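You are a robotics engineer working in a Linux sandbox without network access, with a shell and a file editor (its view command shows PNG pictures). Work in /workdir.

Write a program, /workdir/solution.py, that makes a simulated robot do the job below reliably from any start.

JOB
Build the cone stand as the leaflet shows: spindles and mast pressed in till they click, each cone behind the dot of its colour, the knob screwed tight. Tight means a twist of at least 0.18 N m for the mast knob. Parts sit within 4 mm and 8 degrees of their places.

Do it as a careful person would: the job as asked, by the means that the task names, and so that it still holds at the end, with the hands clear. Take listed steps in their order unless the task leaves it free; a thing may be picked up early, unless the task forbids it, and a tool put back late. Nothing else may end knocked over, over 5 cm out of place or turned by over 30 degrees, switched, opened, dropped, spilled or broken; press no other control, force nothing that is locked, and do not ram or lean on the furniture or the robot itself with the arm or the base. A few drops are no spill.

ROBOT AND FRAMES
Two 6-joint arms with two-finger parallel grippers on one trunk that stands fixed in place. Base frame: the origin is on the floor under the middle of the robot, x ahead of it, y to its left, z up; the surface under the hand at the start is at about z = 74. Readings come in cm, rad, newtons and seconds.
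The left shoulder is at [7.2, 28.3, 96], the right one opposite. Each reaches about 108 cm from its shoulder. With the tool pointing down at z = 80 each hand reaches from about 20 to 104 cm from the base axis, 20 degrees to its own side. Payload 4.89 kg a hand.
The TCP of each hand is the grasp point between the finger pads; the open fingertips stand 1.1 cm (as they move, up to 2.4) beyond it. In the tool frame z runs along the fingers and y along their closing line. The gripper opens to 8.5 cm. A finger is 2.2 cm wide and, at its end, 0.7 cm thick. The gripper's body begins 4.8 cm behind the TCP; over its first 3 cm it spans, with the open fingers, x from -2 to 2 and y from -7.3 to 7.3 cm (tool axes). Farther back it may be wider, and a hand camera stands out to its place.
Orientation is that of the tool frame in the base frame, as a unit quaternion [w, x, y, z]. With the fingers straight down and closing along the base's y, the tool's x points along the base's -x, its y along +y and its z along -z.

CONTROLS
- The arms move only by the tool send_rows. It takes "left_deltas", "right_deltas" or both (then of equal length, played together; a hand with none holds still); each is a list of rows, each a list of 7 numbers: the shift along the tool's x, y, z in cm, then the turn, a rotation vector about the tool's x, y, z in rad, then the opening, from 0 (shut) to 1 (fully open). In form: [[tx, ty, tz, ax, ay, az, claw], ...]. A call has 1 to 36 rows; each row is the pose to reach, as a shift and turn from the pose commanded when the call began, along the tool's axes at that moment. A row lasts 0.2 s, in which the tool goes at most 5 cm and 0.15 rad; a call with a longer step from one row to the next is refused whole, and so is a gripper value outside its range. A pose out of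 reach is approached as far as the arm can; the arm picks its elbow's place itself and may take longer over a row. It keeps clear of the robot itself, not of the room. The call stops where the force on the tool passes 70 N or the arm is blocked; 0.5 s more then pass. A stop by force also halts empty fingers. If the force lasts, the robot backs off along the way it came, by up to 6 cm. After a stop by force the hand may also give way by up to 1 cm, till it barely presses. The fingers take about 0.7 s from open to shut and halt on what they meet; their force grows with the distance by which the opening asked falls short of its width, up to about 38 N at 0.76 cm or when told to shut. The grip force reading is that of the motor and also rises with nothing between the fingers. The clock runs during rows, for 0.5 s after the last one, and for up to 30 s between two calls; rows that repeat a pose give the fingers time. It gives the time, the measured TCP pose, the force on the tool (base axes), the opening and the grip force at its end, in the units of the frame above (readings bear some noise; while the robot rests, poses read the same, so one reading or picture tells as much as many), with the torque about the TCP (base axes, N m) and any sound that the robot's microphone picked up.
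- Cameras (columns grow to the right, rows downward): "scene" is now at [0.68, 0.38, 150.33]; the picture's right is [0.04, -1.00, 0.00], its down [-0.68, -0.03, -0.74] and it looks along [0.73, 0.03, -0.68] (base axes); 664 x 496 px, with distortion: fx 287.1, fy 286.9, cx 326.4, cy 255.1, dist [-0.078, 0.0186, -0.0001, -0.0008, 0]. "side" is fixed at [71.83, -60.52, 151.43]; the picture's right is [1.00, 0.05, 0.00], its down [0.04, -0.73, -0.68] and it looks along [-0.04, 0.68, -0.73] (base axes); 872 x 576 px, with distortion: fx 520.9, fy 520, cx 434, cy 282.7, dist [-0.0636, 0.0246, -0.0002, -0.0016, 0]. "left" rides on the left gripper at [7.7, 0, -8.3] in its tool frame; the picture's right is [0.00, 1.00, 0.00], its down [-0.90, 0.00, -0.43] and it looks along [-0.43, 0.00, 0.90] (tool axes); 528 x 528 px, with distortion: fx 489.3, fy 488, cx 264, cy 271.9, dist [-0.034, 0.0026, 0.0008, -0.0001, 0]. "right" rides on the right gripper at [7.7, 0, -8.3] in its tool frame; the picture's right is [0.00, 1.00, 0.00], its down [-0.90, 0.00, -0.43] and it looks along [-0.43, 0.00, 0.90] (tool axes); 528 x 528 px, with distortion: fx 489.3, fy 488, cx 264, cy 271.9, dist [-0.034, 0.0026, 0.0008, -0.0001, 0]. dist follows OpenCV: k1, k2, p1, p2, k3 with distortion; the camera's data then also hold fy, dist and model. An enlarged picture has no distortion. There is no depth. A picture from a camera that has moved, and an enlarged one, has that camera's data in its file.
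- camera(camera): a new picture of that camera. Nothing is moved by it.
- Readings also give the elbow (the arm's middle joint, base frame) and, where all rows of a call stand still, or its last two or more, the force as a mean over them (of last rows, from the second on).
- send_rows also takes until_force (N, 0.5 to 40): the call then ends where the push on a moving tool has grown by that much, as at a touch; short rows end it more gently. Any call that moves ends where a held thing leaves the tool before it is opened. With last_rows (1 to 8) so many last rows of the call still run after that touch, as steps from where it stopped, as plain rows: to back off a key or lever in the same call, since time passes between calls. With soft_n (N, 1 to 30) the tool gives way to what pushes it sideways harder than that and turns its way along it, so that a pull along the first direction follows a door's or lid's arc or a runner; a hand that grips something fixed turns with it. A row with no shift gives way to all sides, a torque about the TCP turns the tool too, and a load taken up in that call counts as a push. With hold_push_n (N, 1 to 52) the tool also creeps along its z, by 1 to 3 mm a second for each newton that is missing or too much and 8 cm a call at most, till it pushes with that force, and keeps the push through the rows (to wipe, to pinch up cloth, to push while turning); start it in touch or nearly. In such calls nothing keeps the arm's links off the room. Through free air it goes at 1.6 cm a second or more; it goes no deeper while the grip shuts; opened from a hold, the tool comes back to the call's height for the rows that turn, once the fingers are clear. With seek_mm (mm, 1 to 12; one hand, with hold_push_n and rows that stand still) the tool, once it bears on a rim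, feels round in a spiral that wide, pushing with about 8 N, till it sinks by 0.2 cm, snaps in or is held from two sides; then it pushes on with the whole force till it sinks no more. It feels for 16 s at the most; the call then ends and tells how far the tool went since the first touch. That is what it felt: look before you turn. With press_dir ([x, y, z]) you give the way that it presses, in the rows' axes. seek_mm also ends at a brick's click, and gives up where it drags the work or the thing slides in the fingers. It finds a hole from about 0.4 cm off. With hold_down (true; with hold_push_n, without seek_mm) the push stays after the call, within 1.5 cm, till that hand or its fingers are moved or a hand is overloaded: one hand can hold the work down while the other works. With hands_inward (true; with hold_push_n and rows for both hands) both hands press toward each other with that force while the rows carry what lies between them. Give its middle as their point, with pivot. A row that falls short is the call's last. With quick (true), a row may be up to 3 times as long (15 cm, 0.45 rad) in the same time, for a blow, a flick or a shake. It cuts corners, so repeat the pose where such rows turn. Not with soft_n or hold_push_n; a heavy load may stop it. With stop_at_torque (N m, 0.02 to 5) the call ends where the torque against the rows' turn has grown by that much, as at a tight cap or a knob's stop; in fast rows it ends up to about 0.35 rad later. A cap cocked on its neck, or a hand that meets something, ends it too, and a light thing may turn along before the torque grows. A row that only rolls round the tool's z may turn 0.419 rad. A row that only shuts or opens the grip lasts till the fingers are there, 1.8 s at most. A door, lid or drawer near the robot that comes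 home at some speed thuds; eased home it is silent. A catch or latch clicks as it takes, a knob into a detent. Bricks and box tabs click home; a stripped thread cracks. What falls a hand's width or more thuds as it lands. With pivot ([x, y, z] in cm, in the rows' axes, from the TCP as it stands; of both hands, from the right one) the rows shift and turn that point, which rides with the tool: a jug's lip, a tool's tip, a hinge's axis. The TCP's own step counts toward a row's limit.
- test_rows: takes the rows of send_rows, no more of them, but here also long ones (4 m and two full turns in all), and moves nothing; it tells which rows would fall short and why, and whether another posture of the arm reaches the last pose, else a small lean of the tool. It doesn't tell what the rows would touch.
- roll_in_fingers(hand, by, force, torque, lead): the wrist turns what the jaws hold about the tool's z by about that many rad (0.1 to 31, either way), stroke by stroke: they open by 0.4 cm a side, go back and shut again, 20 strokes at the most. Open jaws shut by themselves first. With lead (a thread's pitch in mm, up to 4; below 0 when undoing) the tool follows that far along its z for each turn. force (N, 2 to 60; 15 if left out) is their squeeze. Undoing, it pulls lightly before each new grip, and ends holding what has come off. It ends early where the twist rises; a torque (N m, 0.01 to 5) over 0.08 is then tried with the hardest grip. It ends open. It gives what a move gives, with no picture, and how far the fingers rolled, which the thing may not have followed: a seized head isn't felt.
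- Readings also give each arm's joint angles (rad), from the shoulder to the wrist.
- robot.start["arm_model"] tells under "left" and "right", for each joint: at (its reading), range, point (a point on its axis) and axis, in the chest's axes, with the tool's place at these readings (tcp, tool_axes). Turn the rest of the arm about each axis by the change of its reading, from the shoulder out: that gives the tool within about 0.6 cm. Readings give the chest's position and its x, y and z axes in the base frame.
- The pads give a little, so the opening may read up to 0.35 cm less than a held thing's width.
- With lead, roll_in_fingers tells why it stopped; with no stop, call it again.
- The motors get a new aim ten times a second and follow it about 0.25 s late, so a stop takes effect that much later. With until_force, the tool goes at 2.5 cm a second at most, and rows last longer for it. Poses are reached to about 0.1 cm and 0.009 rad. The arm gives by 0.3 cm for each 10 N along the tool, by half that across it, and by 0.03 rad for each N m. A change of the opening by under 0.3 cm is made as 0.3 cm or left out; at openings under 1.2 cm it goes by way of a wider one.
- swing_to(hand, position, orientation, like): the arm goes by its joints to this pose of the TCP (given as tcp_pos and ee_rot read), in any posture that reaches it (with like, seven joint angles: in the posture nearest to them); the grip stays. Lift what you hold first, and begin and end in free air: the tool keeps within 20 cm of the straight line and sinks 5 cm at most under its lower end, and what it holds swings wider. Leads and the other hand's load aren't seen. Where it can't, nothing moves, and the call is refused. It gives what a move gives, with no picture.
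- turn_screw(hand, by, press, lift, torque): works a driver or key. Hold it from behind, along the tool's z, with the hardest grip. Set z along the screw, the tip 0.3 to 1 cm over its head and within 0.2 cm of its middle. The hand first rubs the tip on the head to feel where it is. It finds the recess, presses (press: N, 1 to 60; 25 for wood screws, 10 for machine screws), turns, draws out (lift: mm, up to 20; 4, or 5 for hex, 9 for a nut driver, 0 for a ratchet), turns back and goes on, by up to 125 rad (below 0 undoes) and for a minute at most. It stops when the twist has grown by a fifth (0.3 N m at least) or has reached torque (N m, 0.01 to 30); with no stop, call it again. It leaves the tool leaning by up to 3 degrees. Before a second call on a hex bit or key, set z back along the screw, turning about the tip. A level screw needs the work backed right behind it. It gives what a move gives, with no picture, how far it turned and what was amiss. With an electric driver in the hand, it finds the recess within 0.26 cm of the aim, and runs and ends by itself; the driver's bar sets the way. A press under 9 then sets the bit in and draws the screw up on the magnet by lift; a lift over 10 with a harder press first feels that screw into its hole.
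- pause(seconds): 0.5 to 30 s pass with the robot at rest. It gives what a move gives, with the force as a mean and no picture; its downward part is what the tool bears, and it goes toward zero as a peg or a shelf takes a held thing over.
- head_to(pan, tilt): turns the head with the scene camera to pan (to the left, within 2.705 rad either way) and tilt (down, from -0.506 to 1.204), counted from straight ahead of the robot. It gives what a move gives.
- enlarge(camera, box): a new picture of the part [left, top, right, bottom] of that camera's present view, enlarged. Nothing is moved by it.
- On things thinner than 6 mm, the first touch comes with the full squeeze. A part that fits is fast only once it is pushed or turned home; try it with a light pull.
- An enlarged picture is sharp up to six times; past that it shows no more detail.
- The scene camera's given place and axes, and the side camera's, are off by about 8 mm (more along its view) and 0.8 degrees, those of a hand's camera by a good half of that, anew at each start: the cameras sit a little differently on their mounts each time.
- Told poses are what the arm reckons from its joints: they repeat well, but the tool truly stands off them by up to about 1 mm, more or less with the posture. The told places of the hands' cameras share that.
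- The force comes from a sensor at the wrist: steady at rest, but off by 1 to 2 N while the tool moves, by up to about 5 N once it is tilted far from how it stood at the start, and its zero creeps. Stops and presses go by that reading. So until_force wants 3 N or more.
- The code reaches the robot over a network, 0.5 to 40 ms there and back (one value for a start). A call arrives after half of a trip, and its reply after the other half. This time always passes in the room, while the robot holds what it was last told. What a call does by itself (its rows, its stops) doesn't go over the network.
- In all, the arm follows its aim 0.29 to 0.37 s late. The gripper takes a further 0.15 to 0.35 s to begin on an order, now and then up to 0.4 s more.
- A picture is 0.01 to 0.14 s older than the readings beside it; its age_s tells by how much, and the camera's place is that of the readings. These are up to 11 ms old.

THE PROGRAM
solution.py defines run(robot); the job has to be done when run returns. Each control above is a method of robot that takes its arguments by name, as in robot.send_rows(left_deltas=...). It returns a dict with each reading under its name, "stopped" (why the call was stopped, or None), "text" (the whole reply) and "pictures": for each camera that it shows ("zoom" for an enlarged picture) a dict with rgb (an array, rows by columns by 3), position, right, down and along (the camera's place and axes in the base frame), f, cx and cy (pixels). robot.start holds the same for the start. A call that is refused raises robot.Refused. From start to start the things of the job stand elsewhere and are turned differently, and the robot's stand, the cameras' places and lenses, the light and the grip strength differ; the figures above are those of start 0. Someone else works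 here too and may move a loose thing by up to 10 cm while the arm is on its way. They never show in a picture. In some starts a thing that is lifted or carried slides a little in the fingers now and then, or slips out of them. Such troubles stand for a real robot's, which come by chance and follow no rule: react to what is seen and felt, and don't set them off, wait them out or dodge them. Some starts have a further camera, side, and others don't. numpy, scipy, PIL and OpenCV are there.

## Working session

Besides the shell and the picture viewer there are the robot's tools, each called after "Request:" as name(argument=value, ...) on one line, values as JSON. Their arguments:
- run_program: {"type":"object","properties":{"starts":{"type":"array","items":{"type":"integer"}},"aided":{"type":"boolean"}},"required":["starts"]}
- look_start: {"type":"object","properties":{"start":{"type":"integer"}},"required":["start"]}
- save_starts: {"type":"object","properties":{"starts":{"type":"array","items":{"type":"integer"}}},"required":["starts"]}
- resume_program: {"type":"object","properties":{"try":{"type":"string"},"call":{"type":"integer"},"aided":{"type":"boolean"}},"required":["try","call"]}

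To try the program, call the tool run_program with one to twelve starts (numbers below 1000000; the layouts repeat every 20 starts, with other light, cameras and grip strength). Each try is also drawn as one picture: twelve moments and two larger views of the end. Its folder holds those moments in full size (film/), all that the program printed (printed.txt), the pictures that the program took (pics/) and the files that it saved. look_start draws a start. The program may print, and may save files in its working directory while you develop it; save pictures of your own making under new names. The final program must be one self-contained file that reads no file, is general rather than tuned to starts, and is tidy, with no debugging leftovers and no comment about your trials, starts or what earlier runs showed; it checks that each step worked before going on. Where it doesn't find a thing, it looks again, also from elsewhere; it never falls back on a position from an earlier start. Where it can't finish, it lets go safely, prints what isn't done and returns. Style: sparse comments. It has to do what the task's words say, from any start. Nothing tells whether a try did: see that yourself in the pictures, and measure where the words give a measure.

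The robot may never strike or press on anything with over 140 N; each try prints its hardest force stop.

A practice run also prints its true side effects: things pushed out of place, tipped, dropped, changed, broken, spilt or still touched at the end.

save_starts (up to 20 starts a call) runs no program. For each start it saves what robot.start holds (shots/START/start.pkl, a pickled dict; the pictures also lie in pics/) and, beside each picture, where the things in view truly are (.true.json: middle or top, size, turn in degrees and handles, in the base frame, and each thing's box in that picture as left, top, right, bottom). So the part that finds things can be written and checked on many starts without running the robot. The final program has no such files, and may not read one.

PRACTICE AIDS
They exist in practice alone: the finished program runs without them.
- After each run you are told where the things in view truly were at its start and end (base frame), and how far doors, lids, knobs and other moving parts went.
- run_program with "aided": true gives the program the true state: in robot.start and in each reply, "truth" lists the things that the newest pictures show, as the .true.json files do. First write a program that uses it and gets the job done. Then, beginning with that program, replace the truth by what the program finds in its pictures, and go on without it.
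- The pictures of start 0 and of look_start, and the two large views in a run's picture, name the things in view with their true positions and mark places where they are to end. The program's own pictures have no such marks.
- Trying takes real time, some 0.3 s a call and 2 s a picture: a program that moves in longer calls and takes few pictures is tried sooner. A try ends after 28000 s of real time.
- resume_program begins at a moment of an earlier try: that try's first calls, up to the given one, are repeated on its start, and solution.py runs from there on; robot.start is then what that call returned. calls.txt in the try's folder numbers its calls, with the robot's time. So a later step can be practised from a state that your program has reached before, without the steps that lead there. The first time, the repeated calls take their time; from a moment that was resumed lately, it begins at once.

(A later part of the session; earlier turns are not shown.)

```bash
cd /workdir; cat src/e_table.py src/f_scene.py
```

```text
# Obstacles and grips

CELL, CORNER, CELLS = 0.25, np.array([20., -85.]), np.array([420, 680])
THIN_TRAY, THICK_TRAY = 0.85, 1.7


def cells(points):
    index = np.clip(np.rint((points[..., :2] - CORNER) / CELL).astype(int), 0, CELLS - 1)
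    return index[..., 0], index[..., 1]


def disc(radius):
    return cv2.getStructuringElement(cv2.MORPH_ELLIPSE, (2 * round(radius / CELL) + 1,) * 2)


class Table:
    """Where the mat is bare, where something flat lies on it, and where the leaflet rises."""

    def __init__(self, views, base):
        self.z = base.p[2]
        self.points = np.dstack([np.moveaxis(np.indices(CELLS), 0, -1) * CELL + CORNER, np.full(CELLS, self.z)])
        self.seen, self.mat, self.white = np.zeros((3, *CELLS))
        self.under_base = BASE.contains(base.local(self.points), 0.8)
        self.thickness, self.covered = np.full(CELLS, THICK_TRAY), None
        self.add(views)

        paper = self.covered & (self.white > 0.5 * self.seen) & ~BASE.contains(base.local(self.points), 1.5)
        paper = cv2.morphologyEx(cv2.morphologyEx(np.uint8(paper), cv2.MORPH_OPEN, disc(0.5)), cv2.MORPH_CLOSE, disc(2))
        labels = ndimage.label(paper)[0]
        paper = (labels > 0) & (np.bincount(labels.ravel())[labels] * CELL ** 2 > 120)
        behind = np.maximum.accumulate(paper, 0).cumsum(0) * CELL
        self.leaflet = np.where(behind > 0, np.minimum(1 + 1.8 * behind, 27), 0)

    def add(self, views):
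        for view in views:
            pixels = view.project(self.points)
            shown = view.framed(pixels) & (sample(view.past_fingers(), pixels) > 0.5)
            smooth = cv2.medianBlur(np.uint8(view.mask('mat')), 7)
            self.seen += shown
            self.mat += shown & (sample(smooth, pixels) > 0)
            self.white += shown & (sample(view.mask('white'), pixels) > 0.5)
        covered = np.uint8((self.mat <= np.minimum(0.15 * self.seen, 1)) & ~self.under_base)
        covered = cv2.morphologyEx(covered, cv2.MORPH_CLOSE, disc(0.25))
        self.covered = (covered & cv2.dilate(cv2.morphologyEx(covered, cv2.MORPH_OPEN, disc(2)), disc(1))) > 0

    def mark_thin(self, spots):
        """Takes what lies round these spots for the thin tray."""
        for spot in spots:
            self.thickness[norm((self.points - spot) * FLAT) < 12] = THIN_TRAY

    def heights(self, floor=0.):
        """Flat things count as high as a tray, unless a part that rests on one at height floor shows them lower."""
        flat = np.minimum(self.thickness, floor - self.z) if floor > self.z + 0.4 else self.thickness
        return np.float32(self.z + np.maximum(self.covered * flat, self.leaflet))


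class Relief:
    """The height of all that is in the way, widened by a few margins."""
    MARGINS = 0, 0.25, 0.75, 1.5, 2.75

    def __init__(self, heights, bodies):
        for shape, pose in bodies:
            skin = pose.place(shape.skin)
            np.maximum.at(heights, cells(skin), skin[:, 2])
        self.layers = np.dstack([cv2.dilate(heights, disc(margin)) for margin in self.MARGINS])

    def depth(self, points):
        return (self.layers[cells(points)] - points[:, 2:]).max(0)

    def clearance(self, points, margin):
        return -self.depth(points)[self.MARGINS.index(margin)]


def rate(hand, kind, pose, grip, tool, relief, extra_play=0.):
    """The cost of gripping or letting go of a part at this pose, and the lift that keeps the fingers off the ground."""
    lean = angle_between(tool.axis, -UP)
    if lean > 1.3 or abs(tool.R[2, 1]) > 0.3:
        return np.inf, 0
    spare, roll = hand.spare_reach(tool.raised(max(kind.entry, 4) + 1.5)), abs(hand.roll(tool))
    if spare < 0.7 or roll > ROLL_LIMIT - 0.3 * lean:
        return np.inf, 0
    depth = relief.depth(hand.body(tool, fingers(grip.width, grip.opening)))
    lift = max(0, depth[0] + 0.1)
    overlap = grip.depth * np.cos(lean) + 1.1 * np.sin(lean) + 0.15 * kind.width - 0.45
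    if lift > (kind.play if pose.axis[2] > 0.9 else max(overlap, kind.play)) + extra_play:
        return np.inf, 0
    crowding = np.clip(depth[1:] - lift, 0, 0.5) @ [16, 8, 3, 0.8]
    strain = 0.25 * max(0, 3 - spare) + 0.01 * norm(tool.p - hand.shoulder) + 0.15 * roll
    return crowding + 2 * lift + 5 * lean + 20 * abs(tool.R[2, 1]) + strain, lift


def ways_to_take(hands, part, grips, relief):
    """The grips that have room, the best first: each as its cost, the hand, the grip and the part's turn."""
    ways, poses = [], [part.pose @ turned for turned in part.kind.alike]
    for hand, grip in itertools.product(hands, grips):
        costs = []
        for pose in poses:
            tool = pose @ grip.pose
            tried = sum(norm(tool.p - old.p) < 1.5 and abs(tool.R[:, 1] @ old.R[:, 1]) > 0.85 for old in part.tried_grips)
            costs.append(rate(hand, part.kind, pose, grip, tool, relief)[0] + 3 * tried)
        lever = norm((part.pose.place(grip.point) - part.middle) * FLAT)
        cost = min(costs) + 0.4 * lever + 3.5 * (grip.opening - grip.width < 1.5)
        if cost < np.inf:
            ways.append((cost, hand, grip, part.kind.alike[int(np.argmin(costs))]))
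    return sorted(ways, key=first)


def best_release(hand, kind, grip, hold, goals, relief, screwing=False):
    """The cost of the best of these goals, and its number. Screwing wants an upright tool that is wound back."""
    costs, back = [], hold.inverse()
    for goal in goals:
        tool = goal @ back
        cost = rate(hand, kind, goal, grip, tool, relief, 0.4)[0]
        if screwing:
            cost += 2 * (ROLL_LIMIT - hand.roll(tool)) if angle_between(tool.axis, -UP) < 0.1 else np.inf
        costs.append(cost)
    return min(costs), int(np.argmin(costs))


def best_way(ways, kind, goals, relief, screwing=False):
    """Of the ways to take a part, the one that also suits one of the goals best, or None."""
    least, best = np.inf, None
    for cost, hand, grip, turned in ways:
        if cost + 0.8 < least:
            cost += best_release(hand, kind, grip, grip.pose.inverse(), goals, relief, screwing)[0]
            if cost < least:
                least, best = cost, (hand, grip, turned)
    return best


# What is where

TABLE_MIDDLE = np.array([70., 0, 74])
LIKELY, SURE = 0.29, 0.37


def slack(kind, pose, shift, height, lean=0.001):
    free_to_turn = kind.sides < 24 or abs(pose.axis[2]) < 0.9
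    return [shift, shift, height, lean, lean, 0.1 if free_to_turn else 0.001]


def measure(kind, guesses, views, others, shift, height, **options):
    """Fits a part to the views, and lets it lean only if that matches them clearly better."""
    best = max((fit(kind.shape, guess, views, slack(kind, guess, shift, height), others, **options) for guess in guesses),
               key=lambda sighting: sighting.match)
    leaning = fit(kind.shape, best.pose, views, slack(kind, best.pose, shift, height + 0.1, 0.2), others, **options)
    return leaning if leaning.match > best.match + 0.1 else best


class Scene:
    def __init__(self):
        self.parts = [Part(kind) for kind, count in KIT.items() for _ in range(count)]
        self.base, self.table, self.stands, self.empty_spots = None, None, [], []

    def loose(self, kind=None):
        return [part for part in self.parts if part.seat is None and part.pose is not None and kind in (None, part.kind)]

    def missing(self, kind):
        return [part for part in self.parts if part.kind is kind and part.pose is None]

    def seated_on(self, pose):
        return [part for part in self.parts if part.seat is not None and norm((part.pose.p - pose.p) * FLAT) < 1]

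    def bodies(self, but=()):
        placed = [(part.shape, part.pose) for part in self.parts if part.pose is not None and part not in but]
        return [(BASE, self.base), *placed]

    def relief(self, but=(), floor=0.):
        return Relief(self.table.heights(floor), self.bodies(but) + self.stands)

    def relief_round(self, part):
        return self.relief([part, *self.seated_on(part.pose)], part.span[0])

    def set_base(self, pose):
        self.base = Pose(pose.p, turn(swing(pose.axis, UP)) @ pose.R)
        for part in self.parts:
            if part.seat is not None:
                part.pose = self.base @ part.seat

    def find_base(self, views, centre, radius, others=()):
        stances = [turned.raised(self.table.z if self.table else TABLE_MIDDLE[2]) for turned in turns(72)]
        for view in views:
            sightings = [fit(BASE, pose, [view], [0.5, 0.5, 0.7, 0.002, 0.002, 0.05], others, widths=WIDE,
                             seen=0.4) for pose in search(BASE, view, stances, centre, radius)]
            best = max(sightings, key=lambda sighting: sighting.match, default=None)
            if best and best.match > 0.48:
                self.set_base(best.pose)
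                return True
        return False

    def track_base(self, view, carried=()):
        """Measures the stand anew and gives its pose as this view shows it."""
        fixed = [part for part in self.parts if part.seat is not None and part.kind in (SPINDLE, MAST, GUIDE)]
        stand = Group([(BASE, Pose())] + [(part.shape, part.seat) for part in fixed])
        others, best = [*self.bodies(but=fixed)[1:], *carried], None
        for shift in sorted(square_grid(0.6, 0.6), key=norm):
            sighting = fit(stand, self.base.shifted(shift), [view], [0.4, 0.4, 0.1, 0.002, 0.002, 0.02], others,
                           widths=WIDE, seen=0.05)
            best = sighting if best is None or sighting.match > best.match else best
            if best.match > 0.48:
                break
        if best.match < 0.3:
            raise BaseMoved('the base is not where it was')
        self.set_base(best.pose)
        return best.pose

    def find(self, kind, views, centre, radius, floors, tilts, more_views=()):
        """Gives poses to the parts of this kind that have none, as far as the pictures show them."""
        missing, shape, others, relief, found = self.missing(kind), kind.shape, self.bodies(), self.relief(), []
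        known = [other.place(body.middle) for body, other in others]

        def best_finds(least):
            kept = []
            for score, pose in sorted(found, key=first, reverse=True):
                middle = pose.place(shape.middle)
                if score > least and all(norm(middle - other.place(shape.middle)) > kind.width + 0.5 for other in kept):
                    kept.append(pose)
            return kept[:len(missing)]

        for floor, tilt, view in itertools.product(floors, tilts, views):
            if len(best_finds(LIKELY + 0.02 if tilt and more_views else SURE)) == len(missing):
                break
            taken = np.array(known + [pose.place(shape.middle) for pose in best_finds(SURE)])
            for pose in search(shape, view, kind.stances(self.table.z + floor, tilt), centre, radius):
                if norm(taken - pose.place(shape.middle)).min() < 1.4:
                    continue
                rough = fit(shape, pose, [view], slack(kind, pose, 0.7, 1), others, seen=0.4)
                if rough.worst < 0.2 or tint(shape, rough.pose, view) < 0.4:
                    continue
                fine = measure(kind, [rough.pose], [*views, *more_views], others, 0.7, 1, widths=WIDE, seen=0.5)
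                skin, middle = fine.pose.place(shape.skin), fine.pose.place(shape.middle)
                borne = skin[:, 2].min() > self.table.z - 0.6 and relief.clearance(skin, 0.75) < 2.4
                if borne and self.table.leaflet[cells(middle)] < 4:
                    doubts = sum(norm(middle - spot) < 1.5 for spot in self.empty_spots)
                    found.append(((rough.worst + 2 * fine.worst) / 3 - 0.07 * doubts, fine.pose))
        for part, pose in zip(missing, best_finds(LIKELY)):
            part.pose = pose

    def take_stock(self, views, close_views):
        """Maps the table and finds the parts, with the stands that some of them come on."""
        self.table = Table(views + close_views, self.base)
        for kind in KIT:
            on_left = kind in (PAD, SPINDLE, HOLDER)
            self.find(kind, views[::-1] if on_left else views, TABLE_MIDDLE, 60, [1.7 if kind is PAD else 0.6],
                      [0, *kind.rests], close_views)
        for part in self.loose():
            floor = part.span[0] - self.table.z
            if part.kind in STANDS and part.upright and floor > (2 if part.kind is PAD else 0.4):
                self.stands.append((STANDS[part.kind], part.pose))
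        self.table.mark_thin([part.middle for part in self.loose() if part.kind not in (PAD, SPINDLE, HOLDER)
                              and abs(part.span[0] - self.table.z - THIN_TRAY) < 0.4])

    def review(self, views, centre):
        """Follows loose parts that these views show to have been moved."""
        for part in self.loose():
            old, kind = part.pose, part.kind
            sighting = fit(part.shape, old, views, slack(kind, old, 0.3, 0.3), self.bodies(but=[part]), seen=0.6)
            if sighting.views == len(views) and sighting.worst < 0.2 and not self.missing(kind):
                part.pose = None
                self.find(kind, views, centre, 22, [0.6], [0, *kind.rests])
                part.pose = part.pose or old

    def examine(self, part, views):
        """Measures a loose part's pose from close by, as far as the views can show it."""
        shape, others = part.shape, self.bodies(but=[part])
        views = [view for view in views if view.outline(shape, part.pose, others)[2] > 0.25]
        if not views:
            return
        body = part.pose.place(shape.pieces[0].probes(0).mean(0))
        guesses = [part.pose] + (search(shape, views[0], [part.pose], body, 2, 1) if len(views) == 1 else [])
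        best = measure(part.kind, guesses, views, others, 0.3, 0.3, widths=(6, 3, 1.5, 0.8))
        if best.worst < LIKELY - 0.03 or tint(shape, best.pose, views[0]) < 0.25:
            self.empty_spots.append(part.middle)
            part.lose(part.middle)
            raise Trouble(f'the {part.kind.name} is not where it was')
        part.pose = best.pose

    def resting_places(self, kind):
        """Lists of poses on the bare mat in front of the base: standing if the part can, else lying or leaning."""
        relief = self.relief()
        crowded = cv2.dilate(np.uint8(relief.layers[..., -1] > self.table.z + 0.1), disc(3))
        spots = self.table.points[::16, ::16][crowded[::16, ::16] == 0]
        spots = spots[np.argsort(norm(spots - self.base.p + [22, 0, 0]))][:12:2]
        for tilt in [*kind.rests[:1], 1.1] if kind is SPINDLE else [0, *kind.rests[:1]]:
            rests = [heading @ kind.resting(tilt) @ side for heading in turns(12)
                     for side in turns(2 if tilt and kind.sides > 1 else 1)]
            for spot in spots:
                goals = [rest.shifted(spot) for rest in rests]
                if goals := [goal for goal in goals if relief.clearance(goal.place(kind.shape.skin), 1.5) > -0.05]:
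                    yield goals
```

```bash
cd /workdir; cat src/g_builder.py
```

```text
# The job

SURVEY = (48, -30), (68, -30), (68, 30), (48, 30), (48, 0), (66, 0)
WIDE_SURVEY = (58, 48), (76, 16), (58, 14), (36, 20), (36, -20), (58, -14), (76, -16), (58, -52)
HUNT = list(itertools.product((56, 82), (-50, -25, 0, 25, 50), [0]))
CALIBRATION = (0, 0, -0.35), (-1.2, 0, -0.1), (0, 0.35, 0), (1.2, 0, -0.1), (0, -0.35, 0)
TIGHT, KNOB_PUSH, THREAD_PITCH, THREAD_TURNS = 0.25, 5.5, 0.1, 6


class Builder:
    def __init__(self, robot):
        self.hands, self.scene = [Hand(robot, side) for side in ('left', 'right')], Scene()
        self.high = self.hands[0].home.p[2]

    # Looking round

    def park(self, but=None):
        for hand in self.hands:
            if hand is not but and norm(hand.pose.p - hand.home.p) > 1:
                hand.rise(self.high - 7)
                hand.go(hand.home)

    def overview(self, hand, x, y, yaw=0):
        self.park(but=hand)
        hand.rise(self.high - 7)
        hand.opening = hand.opening if hand.load else FULL_OPENING
        hand.go(Pose([x, y, self.high + 6 * bool(hand.load)], spin(yaw) @ DOWN))
        return hand.look()

    def look_from_two_sides(self, point, hand=None, steeply=False):
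        hand = hand or max(self.hands, key=lambda h: h.spare_reach(Pose(point, DOWN)) + 10 * (h.pose.p[0] > 45))
        back, aside, yaw = (-1, 0, 1.1) if steeply else (8, 9, 0.6)
        return [self.overview(hand, point[0] - back, point[1] + aside * side, -yaw * side) for side in (1, -1)]

    def calibrate(self, hand):
        """Finds how the camera sits on the hand from several views of the base, and gives those views."""
        self.park(but=hand)
        start, views = self.scene.base, []
        middle = start.place(BASE_MARKS.mean(0))
        heading = spin(hand.joints(Pose(middle, DOWN))[3])
        for yaw, aside, ahead in CALIBRATION:
            axes = heading @ turn([aside, ahead, 0]) @ spin(yaw) @ DOWN @ MOUNT.R
            pose = Pose(middle, axes) @ Pose(-35 * UP) @ MOUNT.inverse()
            hand.go(pose.at_height(max(pose.p[2], start.p[2] + 24.5)))
            views.append(hand.look())

        def unpack(x):
            return MOUNT @ Pose(x[:3], turn(x[3:6])), Pose(start.p + x[6:9], spin(x[9]) @ start.R)

        def errors(x):
            mount, base = unpack(x)
            misses = [view.project(base.place(BASE_MARKS), view.tool @ mount) - pixels for view, pixels in marks]
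            return np.r_[np.ravel(misses), x[:3] / 3, x[3:6] / 0.03]

        base = start
        for shifts in square_grid(1, 1), [0], [0]:
            marks = []
            for view in views:
                best = max((fit(BASE, base.shifted(shift), [view], [1, 1, 1, 0.01, 0.01, 0.02],
                                widths=WIDE, seen=0.6) for shift in shifts), key=lambda s: s.match)
                if best.match > 0.48:
                    marks.append((view, view.project(best.pose.place(BASE_MARKS))))
            if len(marks) < 4:
                return []
            result = least_squares(errors, np.zeros(10), loss='soft_l1', f_scale=0.5)
            hand.mount, base = unpack(result.x)
        self.scene.set_base(base)
        return views if np.std(result.fun) < 0.5 else []

    def survey(self):
        """Maps the table, calibrates both cameras, finds the parts, and gives the close views of the base."""
        for hand in self.hands:
            hand.rise(self.high)
        views = [self.overview(self.hands[y < 0], x, y) for x, y in SURVEY]
        fresh, close_views, waiting = views[::-1], [], list(self.hands)
        for spot in WIDE_SURVEY:
            if self.scene.find_base(fresh, TABLE_MIDDLE, 60):
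                while waiting and (new := self.calibrate(waiting[0])):
                    close_views, waiting = close_views + new, waiting[1:]
            if not waiting:
                self.scene.take_stock(views, close_views)
                return close_views
            fresh = [self.overview(self.hands[y < 0], x, y) for x, y in (SURVEY[-1], spot)]
            views += fresh
        raise GiveUp('the base was not found')

    def hunt(self, part):
        """Looks for a part, first where it was last seen, then over the whole table; the second time from higher up."""
        scene, kind, again = self.scene, part.kind, part.hunts > 0
        part.hunts += 1
        lacking, near = len(scene.missing(kind)), TABLE_MIDDLE if part.last_seen is None else part.last_seen
        for spot in [near, *sorted(np.array(HUNT, float), key=lambda spot: norm(spot - near))]:
            views = self.look_from_two_sides(spot, steeply=again)
            scene.table.add(views)
            scene.find(kind, views, spot, 22, [0.6], [0, *kind.rests])
            if len(scene.missing(kind)) == lacking and (again or spot is near):
                floors = [0.6, CONE_TOP, PLATE + SHOULDER] if kind in (MAST, GUIDE, KNOB) else [0.6, 4]
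                scene.find(kind, views, spot, 16, floors, [0, *kind.rests, 0.4, 0.8, 1.2])
            if spot is near:
                scene.review(views, near)
            if len(scene.missing(kind)) < lacking:
                return

    def refind_base(self, hand=None):
        for steeply in False, True:
            views = self.look_from_two_sides(self.scene.base.p, hand, steeply)
            for view in views:
                if self.scene.find_base([view], self.scene.base.p, 16, view.hand.carried(view.tool)):
                    return
        raise GiveUp('the base was not found')

    # Moving parts

    def travel(self, hand, goal):
        """Goes to goal over the top of all that is in the way."""
        self.park(but=hand)
        relief, jaws, start = self.scene.relief(), fingers(hand.opening, hand.opening), hand.pose

        def body(tool):
            return np.vstack([hand.body(tool, jaws), *(pose.place(shape.skin) for shape, pose in hand.carried(tool))])

        z = self.scene.table.z + 11.5 + max(pose.p[2] - body(pose)[:, 2].min() for pose in (start, goal))
        while True:
            up, over = (hand.within_reach(pose.at_height(max(z, pose.p[2]))) for pose in (start, goal))
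            if z > self.high + 8 or all(relief.clearance(body(pose), 1.5) > 1.2 for pose in [up, *hand.path(up, over)]):
                break
            z += 1.5
        hand.rise(up.p[2])
        hand.go(over)
        if over.p[2] > goal.p[2] + 1:
            hand.go(goal)

    def ways_to_take(self, part):
        relief = self.scene.relief_round(part)
        return (part.upright and ways_to_take(self.hands, part, part.kind.grips(upright=True), relief)
                or ways_to_take(self.hands, part, part.kind.grips(upright=False), relief))

    def take(self, part, hand, grip, turned):
        scene, kind = self.scene, part.kind
        part.pose = part.pose @ turned

        def above(height):
            tool = part.pose @ grip.pose
            tips = tool.place(fingers(grip.width, grip.opening).skin)[:, 2].min()
            return hand.within_reach(tool.raised(height - tips))

        hand.opening = grip.opening
        part.tried_grips.append(part.pose @ grip.pose)
        self.travel(hand, above(max(part.span[1] + 5, scene.table.z + 11.5)))
        views = [hand.look()]
        scene.examine(part, views)
        hand.settle(hand.within_reach((part.pose @ grip.pose).at_height(hand.pose.p[2])), within=0.3)
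        hand.lower(above(part.span[1] + 0.8).p[2], force=7, gently=0)
        scene.examine(part, [*views, hand.look()])

        tool = part.pose @ grip.pose
        cost, lift = rate(hand, kind, part.pose, grip, tool, scene.relief_round(part), 0.15)
        if cost == np.inf:
            raise Trouble(f'there is no room to grip the {kind.name}')
        hand.settle(tool.at_height(hand.pose.p[2]))
        if hand.lower(tool.p[2] + lift) > 0.3:
            raise Trouble(f'the fingers met something beside the {kind.name}')
        hand.set_opening(kind.squeeze)
        if not grip.fits(hand.width):
            raise Trouble(f'the {kind.name} is not between the fingers')

        # The flat fingers centre the part and square it to their faces.
        seen = hand.pose.inverse() @ part.pose
        R = pitch(rotvec(seen.R @ grip.pose.R)[1]) @ grip.pose.R.T
        hand.load, hand.grip, hand.hold = part, grip, Pose(seen.place(grip.point) * [1, 0, 1] - R @ grip.point, R)
        part.lose(part.middle)

    def check_hold(self, hand, view):
        """Makes sure that the part is still held, and follows it where it has slid in the fingers.

        One view tells little along its own direction, so the plainest kind of slide that fits is taken."""
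        kind, held, axes = hand.load.kind, view.tool @ hand.hold, view.tool.R
        pivot = view.tool.place((fingertip(hand.width) - hand.grip.depth) * UP)

        def best_fit(shifts, leeway, frame):
            return max((fit(kind.held, held.shifted(shift), [view], leeway, frame=frame, pivot=pivot + shift,
                            widths=(8, 4, 2, 0.8) if len(shifts) > 1 else (4, 2, 1, 0.8)) for shift in shifts),
                       key=lambda sighting: sighting.match)

        level = np.c_[np.cross(axes[:, 1], -UP), axes[:, 1], -UP]
        best = best_fit([0 * UP], [0.04, 0.08, 0.06, 0.008, 0.004, 0.005], axes)
        sunk = best_fit(np.outer((-0.5, 0, 0.4, 0.8, 1.2), -UP), [0.04, 0.08, 0.3, 0.008, 0.05, 0.005], level)
        anyhow = best_fit([axes @ shift for shift in itertools.product((-0.5, 0, 0.5), [0], (-0.4, 0, 0.5, 1))],
                          [0.3, 0.08, 0.3, 0.008, 0.12, 0.01], axes)
        for sighting, gain in (sunk, 0.08), (anyhow, 0.12):
            best = sighting if sighting.match > best.match + gain else best
        if hand.width < 0.3 or (kind is PAD and tint(kind.shape, best.pose, view) < 0.5):
            hand.load.lose(held.p)
            hand.load = None
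            raise Trouble(f'the {kind.name} is no longer held')
        if best.match > 0.25:
            hand.hold = view.tool.inverse() @ best.pose

    def carry(self, hand, goals, hover, screwing=False):
        """Brings the held part above the best of the goals and gives that goal's number."""
        kind, relief = hand.load.kind, self.scene.relief(self.scene.seated_on(goals[0]))
        cost, best = best_release(hand, kind, hand.grip, hand.hold, goals, relief, screwing)
        if cost == np.inf:
            raise Trouble(f'the {kind.name} cannot be put in as it is held')
        self.travel(hand, (goals[best] @ hand.hold.inverse()).raised(hover))
        return best

    def let_go(self, hand):
        part = hand.load
        part.pose, hand.load = hand.pose @ hand.hold, None
        hand.set_opening(hand.grip.opening)
        hand.rise(max(hand.pose.p[2] + 3, part.span[1] + 5.5))

    def set_down(self, hand, goals):
        goal = goals[self.carry(hand, goals, 4)]
        self.check_hold(hand, hand.look())
        tool = goal @ hand.hold.inverse()
        hand.go(tool.raised(3))
        hand.lower(tool.p[2] - 0.3, force=4, gently=1.2)
        self.let_go(hand)

    def move_aside(self, part, ways):
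        """Puts the part on the bare mat, standing if that can be done. Tells whether there was a way."""
        relief = self.scene.relief([part])
        for goals in self.scene.resting_places(part.kind) if ways else ():
            if way := best_way(ways, part.kind, goals, relief):
                self.take(part, *way)
                self.set_down(way[0], goals)
                return True
        return False

    def make_room(self, part):
        """Moves the nearest loose neighbour of a part that the fingers cannot get at."""
        for other in sorted(self.scene.loose(), key=lambda other: norm((other.middle - part.middle) * FLAT)):
            near = other is not part and norm((other.middle - part.middle) * FLAT) < 9 + part.shape.radius
            if near and self.move_aside(other, self.ways_to_take(other)):
                return
        raise GiveUp(f'the {part.kind.name} cannot be gripped where it lies')

    def recover(self):
        """Gets both hands empty and clear after a step has gone wrong."""
        for hand in self.hands:
            with contextlib.suppress(Trouble):
                if hand.load:
                    self.check_hold(hand, hand.look())
                    kind, relief = hand.load.kind, self.scene.relief()
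                    for goals in self.scene.resting_places(kind):
                        if best_release(hand, kind, hand.grip, hand.hold, goals, relief)[0] < np.inf:
                            self.set_down(hand, goals)
                            break
            with contextlib.suppress(Trouble):
                if hand.load:
                    part, hand.load = hand.load, None
                    part.lose((hand.pose @ hand.hold).p)
                    if hand.width > 0.3:
                        hand.lower(self.scene.table.z + 3, force=4)
                hand.set_opening(max(hand.opening, min(hand.width + 1.5, FULL_OPENING)))
                hand.rise(min(hand.pose.p[2] + 10, self.high))

    # Putting together

    def insert(self, hand, goal, attempt):
        """Lowers the held part onto its seat, feeling for the way in where it catches. Tells whether it went in."""
        kind, tool = hand.load.kind, goal @ hand.hold.inverse()
        z = tool.p[2]
        hand.sounds.clear()
        hand.settle(tool.raised(kind.entry + 0.8), hand.hold.p)
        if kind is KNOB:
            return self.start_thread(hand, z, attempt)
        if hand.lower(z + kind.entry - 0.6, gently=2) < 0.3:
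            hand.lower(z - 0.2)
        for reach in (5, 9) if kind is not PAD else ():
            if hand.pose.p[2] - z > (0.7 if kind.clicks else 0.4) and hand.width > 0.3 and not hand.clicked:
                hand.press(8, rows=2, seek_mm=reach)
                hand.lower(z - 0.2)
        entered = hand.pose.p[2] - z < kind.entry - (0.5 if kind.clicks else 1.2) and hand.width > 0.3
        if not (kind.clicks and entered):
            return entered or hand.clicked
        for force in (15, 21) if kind is MAST or attempt else (16,):
            if not hand.clicked:
                hand.press(force)
        return hand.clicked or kind is MAST or attempt > 1 or hand.is_fast()

    def push_home(self, part):
        """Presses on a part's top, round the spindle or mast that it is on. Gives the hand that did it."""
        kind = part.kind
        ways = ways_to_take(self.hands, part, kind.pushes(), self.scene.relief_round(part))
        if not ways:
            raise Trouble(f'the {kind.name} cannot be pushed home')
        _, hand, push, turned = ways[0]
        tool = part.pose @ turned @ push.pose
        hand.opening = push.opening
        self.travel(hand, hand.within_reach(tool.raised(kind.entry + 1.5)))
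        hand.settle(tool.raised(kind.entry + 1.5))
        hand.lower(tool.p[2] - 0.1, force=8, gently=1.5)
        if kind.clicks or kind is KNOB:
            hand.press(32)
        hand.rise(hand.pose.p[2] + kind.entry + 2)
        hand.set_opening(kind.width + 2.5)
        return hand

    def sits(self, hand, part, seat):
        part.pose, view = self.scene.base @ seat, hand.look()
        goal = self.scene.track_base(view) @ seat
        sighting = fit(part.shape, goal, [view], slack(part.kind, goal, 0.1, 0.25), self.scene.bodies(but=[part]))
        off = sighting.pose.place(part.shape.middle) - goal.place(part.shape.middle)
        return sighting.match > 0.3 and norm(off * FLAT) < 0.35 and abs(off[2]) < 0.35

    def finish(self, part, seat, hand=None):
        """Sees that the part sits in its place. It is pushed home unless the given hand finds it there."""
        part.pose = self.scene.base @ seat
        if not (hand and self.sits(hand, part, seat)) and not self.sits(self.push_home(part), part, seat):
            part.lose(part.middle)
            raise Trouble(f'the {part.kind.name} does not sit in its place')
        part.seat = seat
        self.scene.set_base(self.scene.base)

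    def start_thread(self, hand, z, attempt):
        """Sets the knob on the stud and gives it a first turn. Tells whether the thread has taken it."""
        hand.lower(z + 0.3, force=4, gently=2)
        if attempt:
            hand.press(KNOB_PUSH, rows=2, seek_mm=3)
        hand.press(KNOB_PUSH - 1, rows=3)
        axis = hand.hold.place(hand.grip.point) * FLAT
        angles = np.arange(0.14, max(hand.roll(hand.pose) + ROLL_LIMIT, 0.2), 0.14)[:36]
        hand.send([np.r_[axis - spin(a) @ axis, 0, 0, a] for a in angles], hold_push_n=KNOB_PUSH - 1)
        return hand.width > 0.3 and (attempt > 2 or hand.is_fast())

    def regrip(self, hand, point):
        """Lets go of the knob, winds the wrist back and grips again with the TCP at point."""
        hand.set_opening(KNOB.width + 1.2)
        hand.send([(0, 0, -0.3, 0, 0, 0)])
        hand.roll_by(hand.roll(hand.pose) - ROLL_LIMIT)
        hand.settle(Pose(point, turn(swing(hand.pose.axis, -UP)) @ hand.pose.R))
        hand.set_opening(0.)
        if not hand.grip.fits(hand.width):
            raise Trouble('the knob is not on the mast')

    def tighten(self, hand):
        """Turns in small steps till the knob is tight, the wrist ends or the fingers slide. Gives turn and twist."""
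        hand.press(KNOB_PUSH, rows=3, hold_down=True)
        zero, height, turned, twist = hand.read('torque')[2], hand.pose.p[2], 0, 0
        while twist < TIGHT and hand.roll(hand.pose) > 0.3 - ROLL_LIMIT and hand.pose.p[2] > height - 0.3:
            angle = np.clip(1.2 * (TIGHT - twist), 0.06, 0.3)
            hand.send([(0, 0, 0, 0, 0, angle)] * 3, hold_push_n=KNOB_PUSH, hold_down=True)
            turned, twist = turned + angle, hand.read('torque')[2] - zero
        return turned, twist

    def screw(self, hand, goal, to_go):
        """Runs the knob down stroke by stroke, by an angle of about to_go, and tightens it.

        The hand presses throughout, since the twist alone would spring the mast from its catch."""
        part, hand.load, twist = hand.load, None, 0
        centre = (hand.pose @ hand.hold).p * FLAT + (goal @ hand.grip.pose).raised(0.15).p * UP
        part.lose(goal.p)
        while twist < TIGHT:
            if to_go < -45:
                raise Trouble('the knob does not tighten')
            self.regrip(hand, centre + max(to_go, 0) / (2 * np.pi) * THREAD_PITCH * UP)
            turned = min(hand.roll(hand.pose) + ROLL_LIMIT, to_go - 4)
            if turned > 1.5:
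                hand.roll_by(turned, hold_push_n=KNOB_PUSH)
            else:
                turned, twist = self.tighten(hand)
            to_go -= max(turned, 2 * (twist < TIGHT))
        hand.set_opening(hand.grip.opening)
        hand.rise(hand.pose.p[2] + 6)

    def bring_in(self, hand, seats):
        """Carries the held part to the handiest of these like seats and inserts it. Gives that seat and its pose."""
        scene, kind = self.scene, hand.load.kind
        for attempt in range(5):
            seat = seats[self.carry(hand, [scene.base @ seat for seat in seats], kind.entry + 2, kind is KNOB)]
            view = hand.look()
            self.check_hold(hand, view)
            try:
                goal = scene.track_base(view, hand.carried(view.tool)) @ seat
            except BaseMoved:
                self.refind_base(hand)
                continue
            if self.insert(hand, goal, attempt):
                return seat, goal
        raise Trouble(f'the {kind.name} does not go in')

    def put_in(self, part, seat, ways):
        """Takes the part and fits it. Tells whether there was a way to."""
        scene, kind, screwing = self.scene, part.kind, part.kind is KNOB
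        seats = [seat @ turned for turned in kind.alike]
        off = (scene.base @ seat).local(part.pose.p)
        in_place = part.upright and norm(off * FLAT) < 0.5 and not kind.clicks
        if in_place and not screwing:
            self.finish(part, seat)
            return True
        goals = [scene.base @ turned for turned in seats]
        way = best_way(ways, kind, goals, scene.relief([part, *scene.seated_on(goals[0])]), screwing)
        if way is None:
            return False
        hand, goal = way[0], scene.base @ seat
        self.take(part, *way)
        if not in_place:
            seat, goal = self.bring_in(hand, seats)
        if screwing:
            self.screw(hand, goal, 0 if in_place else 2 * np.pi * THREAD_TURNS - 5)
            sound = 'pop' not in hand.sounds[-1:]
        else:
            sound = hand.clicked or not kind.clicks
            self.let_go(hand)
        self.finish(part, seat, hand if sound else None)
        return True

    def advance(self, places):
        """Does one thing toward filling these places: finds a part, fits one, or makes one easier to take."""
        scene = self.scene
        missing = sorted((part for kind, _ in places for part in scene.missing(kind)), key=lambda part: part.hunts)
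        if missing and missing[0].hunts == 0:
            return self.hunt(missing[0])
        blocked = []
        for kind, seat in places:
            for part in sorted(scene.loose(kind), key=lambda part: norm(part.middle - scene.base.place(seat.p))):
                if part not in blocked:
                    ways = self.ways_to_take(part)
                    direct = ways if part.upright or kind.clicks else []
                    if self.put_in(part, seat, direct) or self.move_aside(part, ways):
                        return
                    blocked.append(part)
        if blocked:
            return self.make_room(blocked[0])
        if missing[0].hunts > 1:
            raise GiveUp(f'the {missing[0].kind.name} was not found')
        self.hunt(missing[0])

    def fill(self, places):
        for _ in range(16 + 4 * len(places)):
            places = [(kind, seat) for kind, seat in places
                      if all(part.kind is not kind for part in self.scene.seated_on(self.scene.base @ seat))]
            if not places:
                return
            try:
                self.advance(places)
            except GiveUp:
                raise
            except Trouble as trouble:
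                self.recover()
                if isinstance(trouble, BaseMoved):
                    self.refind_base()
        raise GiveUp(f'the {places[0][0].name} would not go into its place')

    def dot_colours(self, views):
        dots = self.scene.base.place(BASE_MARKS[3:6])
        votes = {colour: sum(sample(view.mask(colour), view.project(dots)) for view in views) for colour in CONE_COLOURS}
        return max(itertools.permutations(CONE_COLOURS), key=lambda order: sum(votes[c][k] for k, c in enumerate(order)))

    def build(self):
        cones = [CONES[colour] for colour in self.dot_colours(self.survey())]
        for kinds, z in ([SPINDLE] * 3, 0.4), ([PAD] * 3, PLATE), ([HOLDER] * 3, PLATE + 0.6), (cones, PLATE + 0.6):
            self.fill([(kind, Pose((*hole, z))) for kind, hole in zip(kinds, HOLES)])
        for kind, z in (MAST, 0), (GUIDE, SHOULDER), (KNOB, SHOULDER + GUIDE.length):
            self.fill([(kind, Pose((*SOCKET, PLATE + z), spin(-np.pi / 2)))])


def run(robot):
    builder = Builder(robot)
    try:
        builder.build()
    except Trouble as trouble:
        left = ', '.join(part.kind.name for part in builder.scene.parts if part.seat is None)
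        print(f'Not finished: {trouble}. Not in place: {left}.')
        builder.recover()
    with contextlib.suppress(Trouble):
        builder.park()
```

```bash
cd /workdir; cat devtail.py; cat mk.py; cat lg; ls runs | tail -30
```

```text
# ---- development wrapper
import pickle, time, sys, traceback
np.set_printoptions(precision=2, suppress=True, linewidth=250)
LOG = open('log.txt', 'w') if 'QUIET' not in globals() else sys.stdout
REC, NOW = [], [0, 0]
def log(*a): print('%3d %5.1f' % (len(REC), NOW[0]), *a, file=LOG, flush=True)
def pp(p): return 'None' if p is None else '%s ax%s yaw%.0f' % (p.p, p.axis, np.degrees(np.arctan2(p.R[1, 0], p.R[0, 0])))
class Spy:
    def __init__(s, robot): s.r, s.start, s.Refused = robot, robot.start, robot.Refused
    def camera(s, **k):
        r = s.r.camera(**k); q = dict(r); q['pictures'] = {c: {a: b for a, b in p.items() if a != 'rgb'} for c, p in r['pictures'].items()}
        REC.append(('camera', k, q)); log('  cam', k['camera'], sum(e[0] == 'camera' for e in REC) - 1); return r
    def __getattr__(s, name):
        def call(**k):
            r = getattr(s.r, name)(**k); REC.append((name, k, {a: b for a, b in r.items() if a != 'pictures'})); NOW[0] = r.get('t', NOW[0])
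            side = 'left' if 'left_deltas' in k or k.get('hand') == 'left' else 'right'
            extra = [l for l in r['text'].split('\n') if l and not l.startswith(('t:', 'left_', 'right_', 'chest', 'head', 'left joints', 'right joints'))]
            rows = k.get(side + '_deltas', [[]])
            log('  mv', side[0], len(rows), np.array(rows[-1]), *['%s=%s' % (a, b) for a, b in k.items() if 'deltas' not in a and a != 'press_dir'], '->', np.array(r[side + '_tcp_pos']), 'F', np.array(r[side + '_wrist_force']), 'Tz', r[side + '_torque'][2], 'w', r[side + '_gripper_width'], *[e[:170] for e in extra])
            return r
        return call
def _wrap(cls, name, show=None):
    f = getattr(cls, name)
    def g(self, *a, **k):
        t = time.process_time()
        try: r = f(self, *a, **k)
        except Trouble as e:
            if not hasattr(e, 'logged'): e.logged = 1; log('!!', name, type(e).__name__, e); print('%.0f' % NOW[0], name, e)
            raise
        if show: log(name, show(self, r, *a), '(%.1fs)' % (time.process_time() - t))
        return r
    setattr(cls, name, g)
FITS = []
_fit = fit
def fit(shape, guess, views, *a, **k):
    s = _fit(shape, guess, views, *a, **k); FITS.append((shape, guess, views, s)); del FITS[:-40]; return s
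def ms(n): return np.array([f[3].match for f in FITS[-n:]])
def ws(n): return np.array([f[3].worst for f in FITS[-n:]])
B, S = Builder, Scene
NAMES = {'cone holder': 'cone holder', 'mast': 'square mast', 'knob': 'mast knob'}
def truth_near(name, point):
    T = next((e[2].get('truth') for e in REC[::-1] if e[0] == 'camera'), None) or []
    T = [t for t in T if t['name'] == ('embroidery cone' if name.endswith(' cone') else NAMES.get(name, name))]
    if not T: return ''
    t = min(T, key=lambda t: norm(t['centre'] - point))
    return 'ERR%s tilt%s yaw%s' % (point - t['centre'], t['tilt'], t['yaw'])
def held_log(s, r, h, v):
    m = ms(18)
    return 'hold %s tight%.2f sunk%.2f any%.2f %s' % (pp(h.hold), m[0], m[1:6].max(), m[6:].max(), truth_near(h.load.kind.name, (v.tool @ h.hold).place(h.load.shape.middle)))
def gp(g): return 'z%.1f tilt%.2f w%.1f/%.1f' % (g.point[2], angle_between(g.pose.axis, -UP), g.width, g.opening)
_wrap(S, 'find', lambda s, r, kind, *a: (kind.name, [pp(p.pose) for p in s.parts if p.kind is kind and p.seat is None]))
_wrap(S, 'find_base', lambda s, r, *a: (r, pp(s.base)))
_wrap(B, 'calibrate', lambda s, r, h: (h.side, len(r), h.mount.p - MOUNT.p, pp(s.scene.base)))
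_wrap(S, 'track_base', lambda s, r, *a: '%s m%s w%s' % (pp(r), ms(1), ws(1)))
_wrap(S, 'examine', lambda s, r, p, v: '%s %s m%s w%s tint%.2f %s' % (p.kind.name, pp(p.pose), ms(2), ws(2), tint(p.shape, p.pose, v[0]), truth_near(p.kind.name, p.middle)))
_wrap(B, 'ways_to_take', lambda s, r, p: (p.kind.name, len(r), r and round(r[0][0], 1)))
_take = B.take
def take(s, p, h, g, t): log('plan', p.kind.name, h.side, gp(g), pp(p.pose @ t @ g.pose)); return _take(s, p, h, g, t)
B.take = take
_wrap(B, 'take', lambda s, r, p, h, *a: 'hold %s w%.2f' % (pp(h.hold), h.width))
_wrap(B, 'check_hold', held_log)
_wrap(B, 'insert', lambda s, r, h, goal, n: '%s try%d left%.2f %s' % (r, n, (h.pose @ h.hold).p[2] - goal.p[2], h.sounds))
_wrap(B, 'sits', lambda s, r, h, p, seat: '%s m%s w%s off%s' % (r, ms(1), ws(1), FITS[-1][3].pose.place(p.shape.middle) - FITS[-1][1].place(p.shape.middle)))
_wrap(B, 'finish', lambda s, r, p, *a: '==== DONE ' + p.kind.name)
for n in 'tighten', 'move_aside': _wrap(B, n, lambda s, r, *a: r)
_wrap(Hand, 'is_fast', lambda s, r: r)
for n in 'screw', 'hunt', 'recover', 'survey', 'push_home', 'make_room', 'refind_base', 'set_down': _wrap(B, n, lambda *a: 'ok')
_wrap(B, 'advance')
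_run = run
def run(robot):
    t = time.time()
    try: _run(Spy(robot))
    except BaseException: log(traceback.format_exc()); raise
    finally:
        if 'QUIET' not in globals(): pickle.dump((robot.start, REC), open('rec.pkl', 'wb'))
        log('real %.0f cpu %.0f' % (time.time() - t, time.process_time()))
import glob,sys
s=''.join(open(f).read() for f in sorted(glob.glob('/workdir/src/*.py')))
if 'final' not in sys.argv:
    s+=open('/workdir/devtail.py').read()
    for a in sys.argv[1:]:
        if a.startswith('only='): s+='\n_st=B.fill\nB.fill=lambda s,p: _st(s,p) if p[0][0] in (%s,) else None\n'%a[5:]
        if a.startswith('add='): s+=open('/workdir/'+a[4:]).read()
open('/workdir/solution.py','w').write(s); compile(s,'solution.py','exec'); print(s.count('\n'),'lines')
#!/bin/bash
# lg run [pattern]
grep -v '  mv\|  cam' /workdir/runs/$1/log.txt | grep -E "${2:-.}" | sed -E 's/ +/ /g; s/-0\. /0 /g; s/ \([0-9.]+s\)//' | cut -c1-${3:-190}
007_start7
008_start7
009_start7
010_start7
011_start7
012_start16
012_start7
013_start0
013_start1
013_start11
013_start13
013_start16
013_start18
013_start2
013_start3
013_start4
013_start5
013_start8
013_start9
014_start16
014_start7
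015_start0
015_start7
016_start7
017_start11
017_start16
018_start11
018_start16
019_start16
019_start7
```

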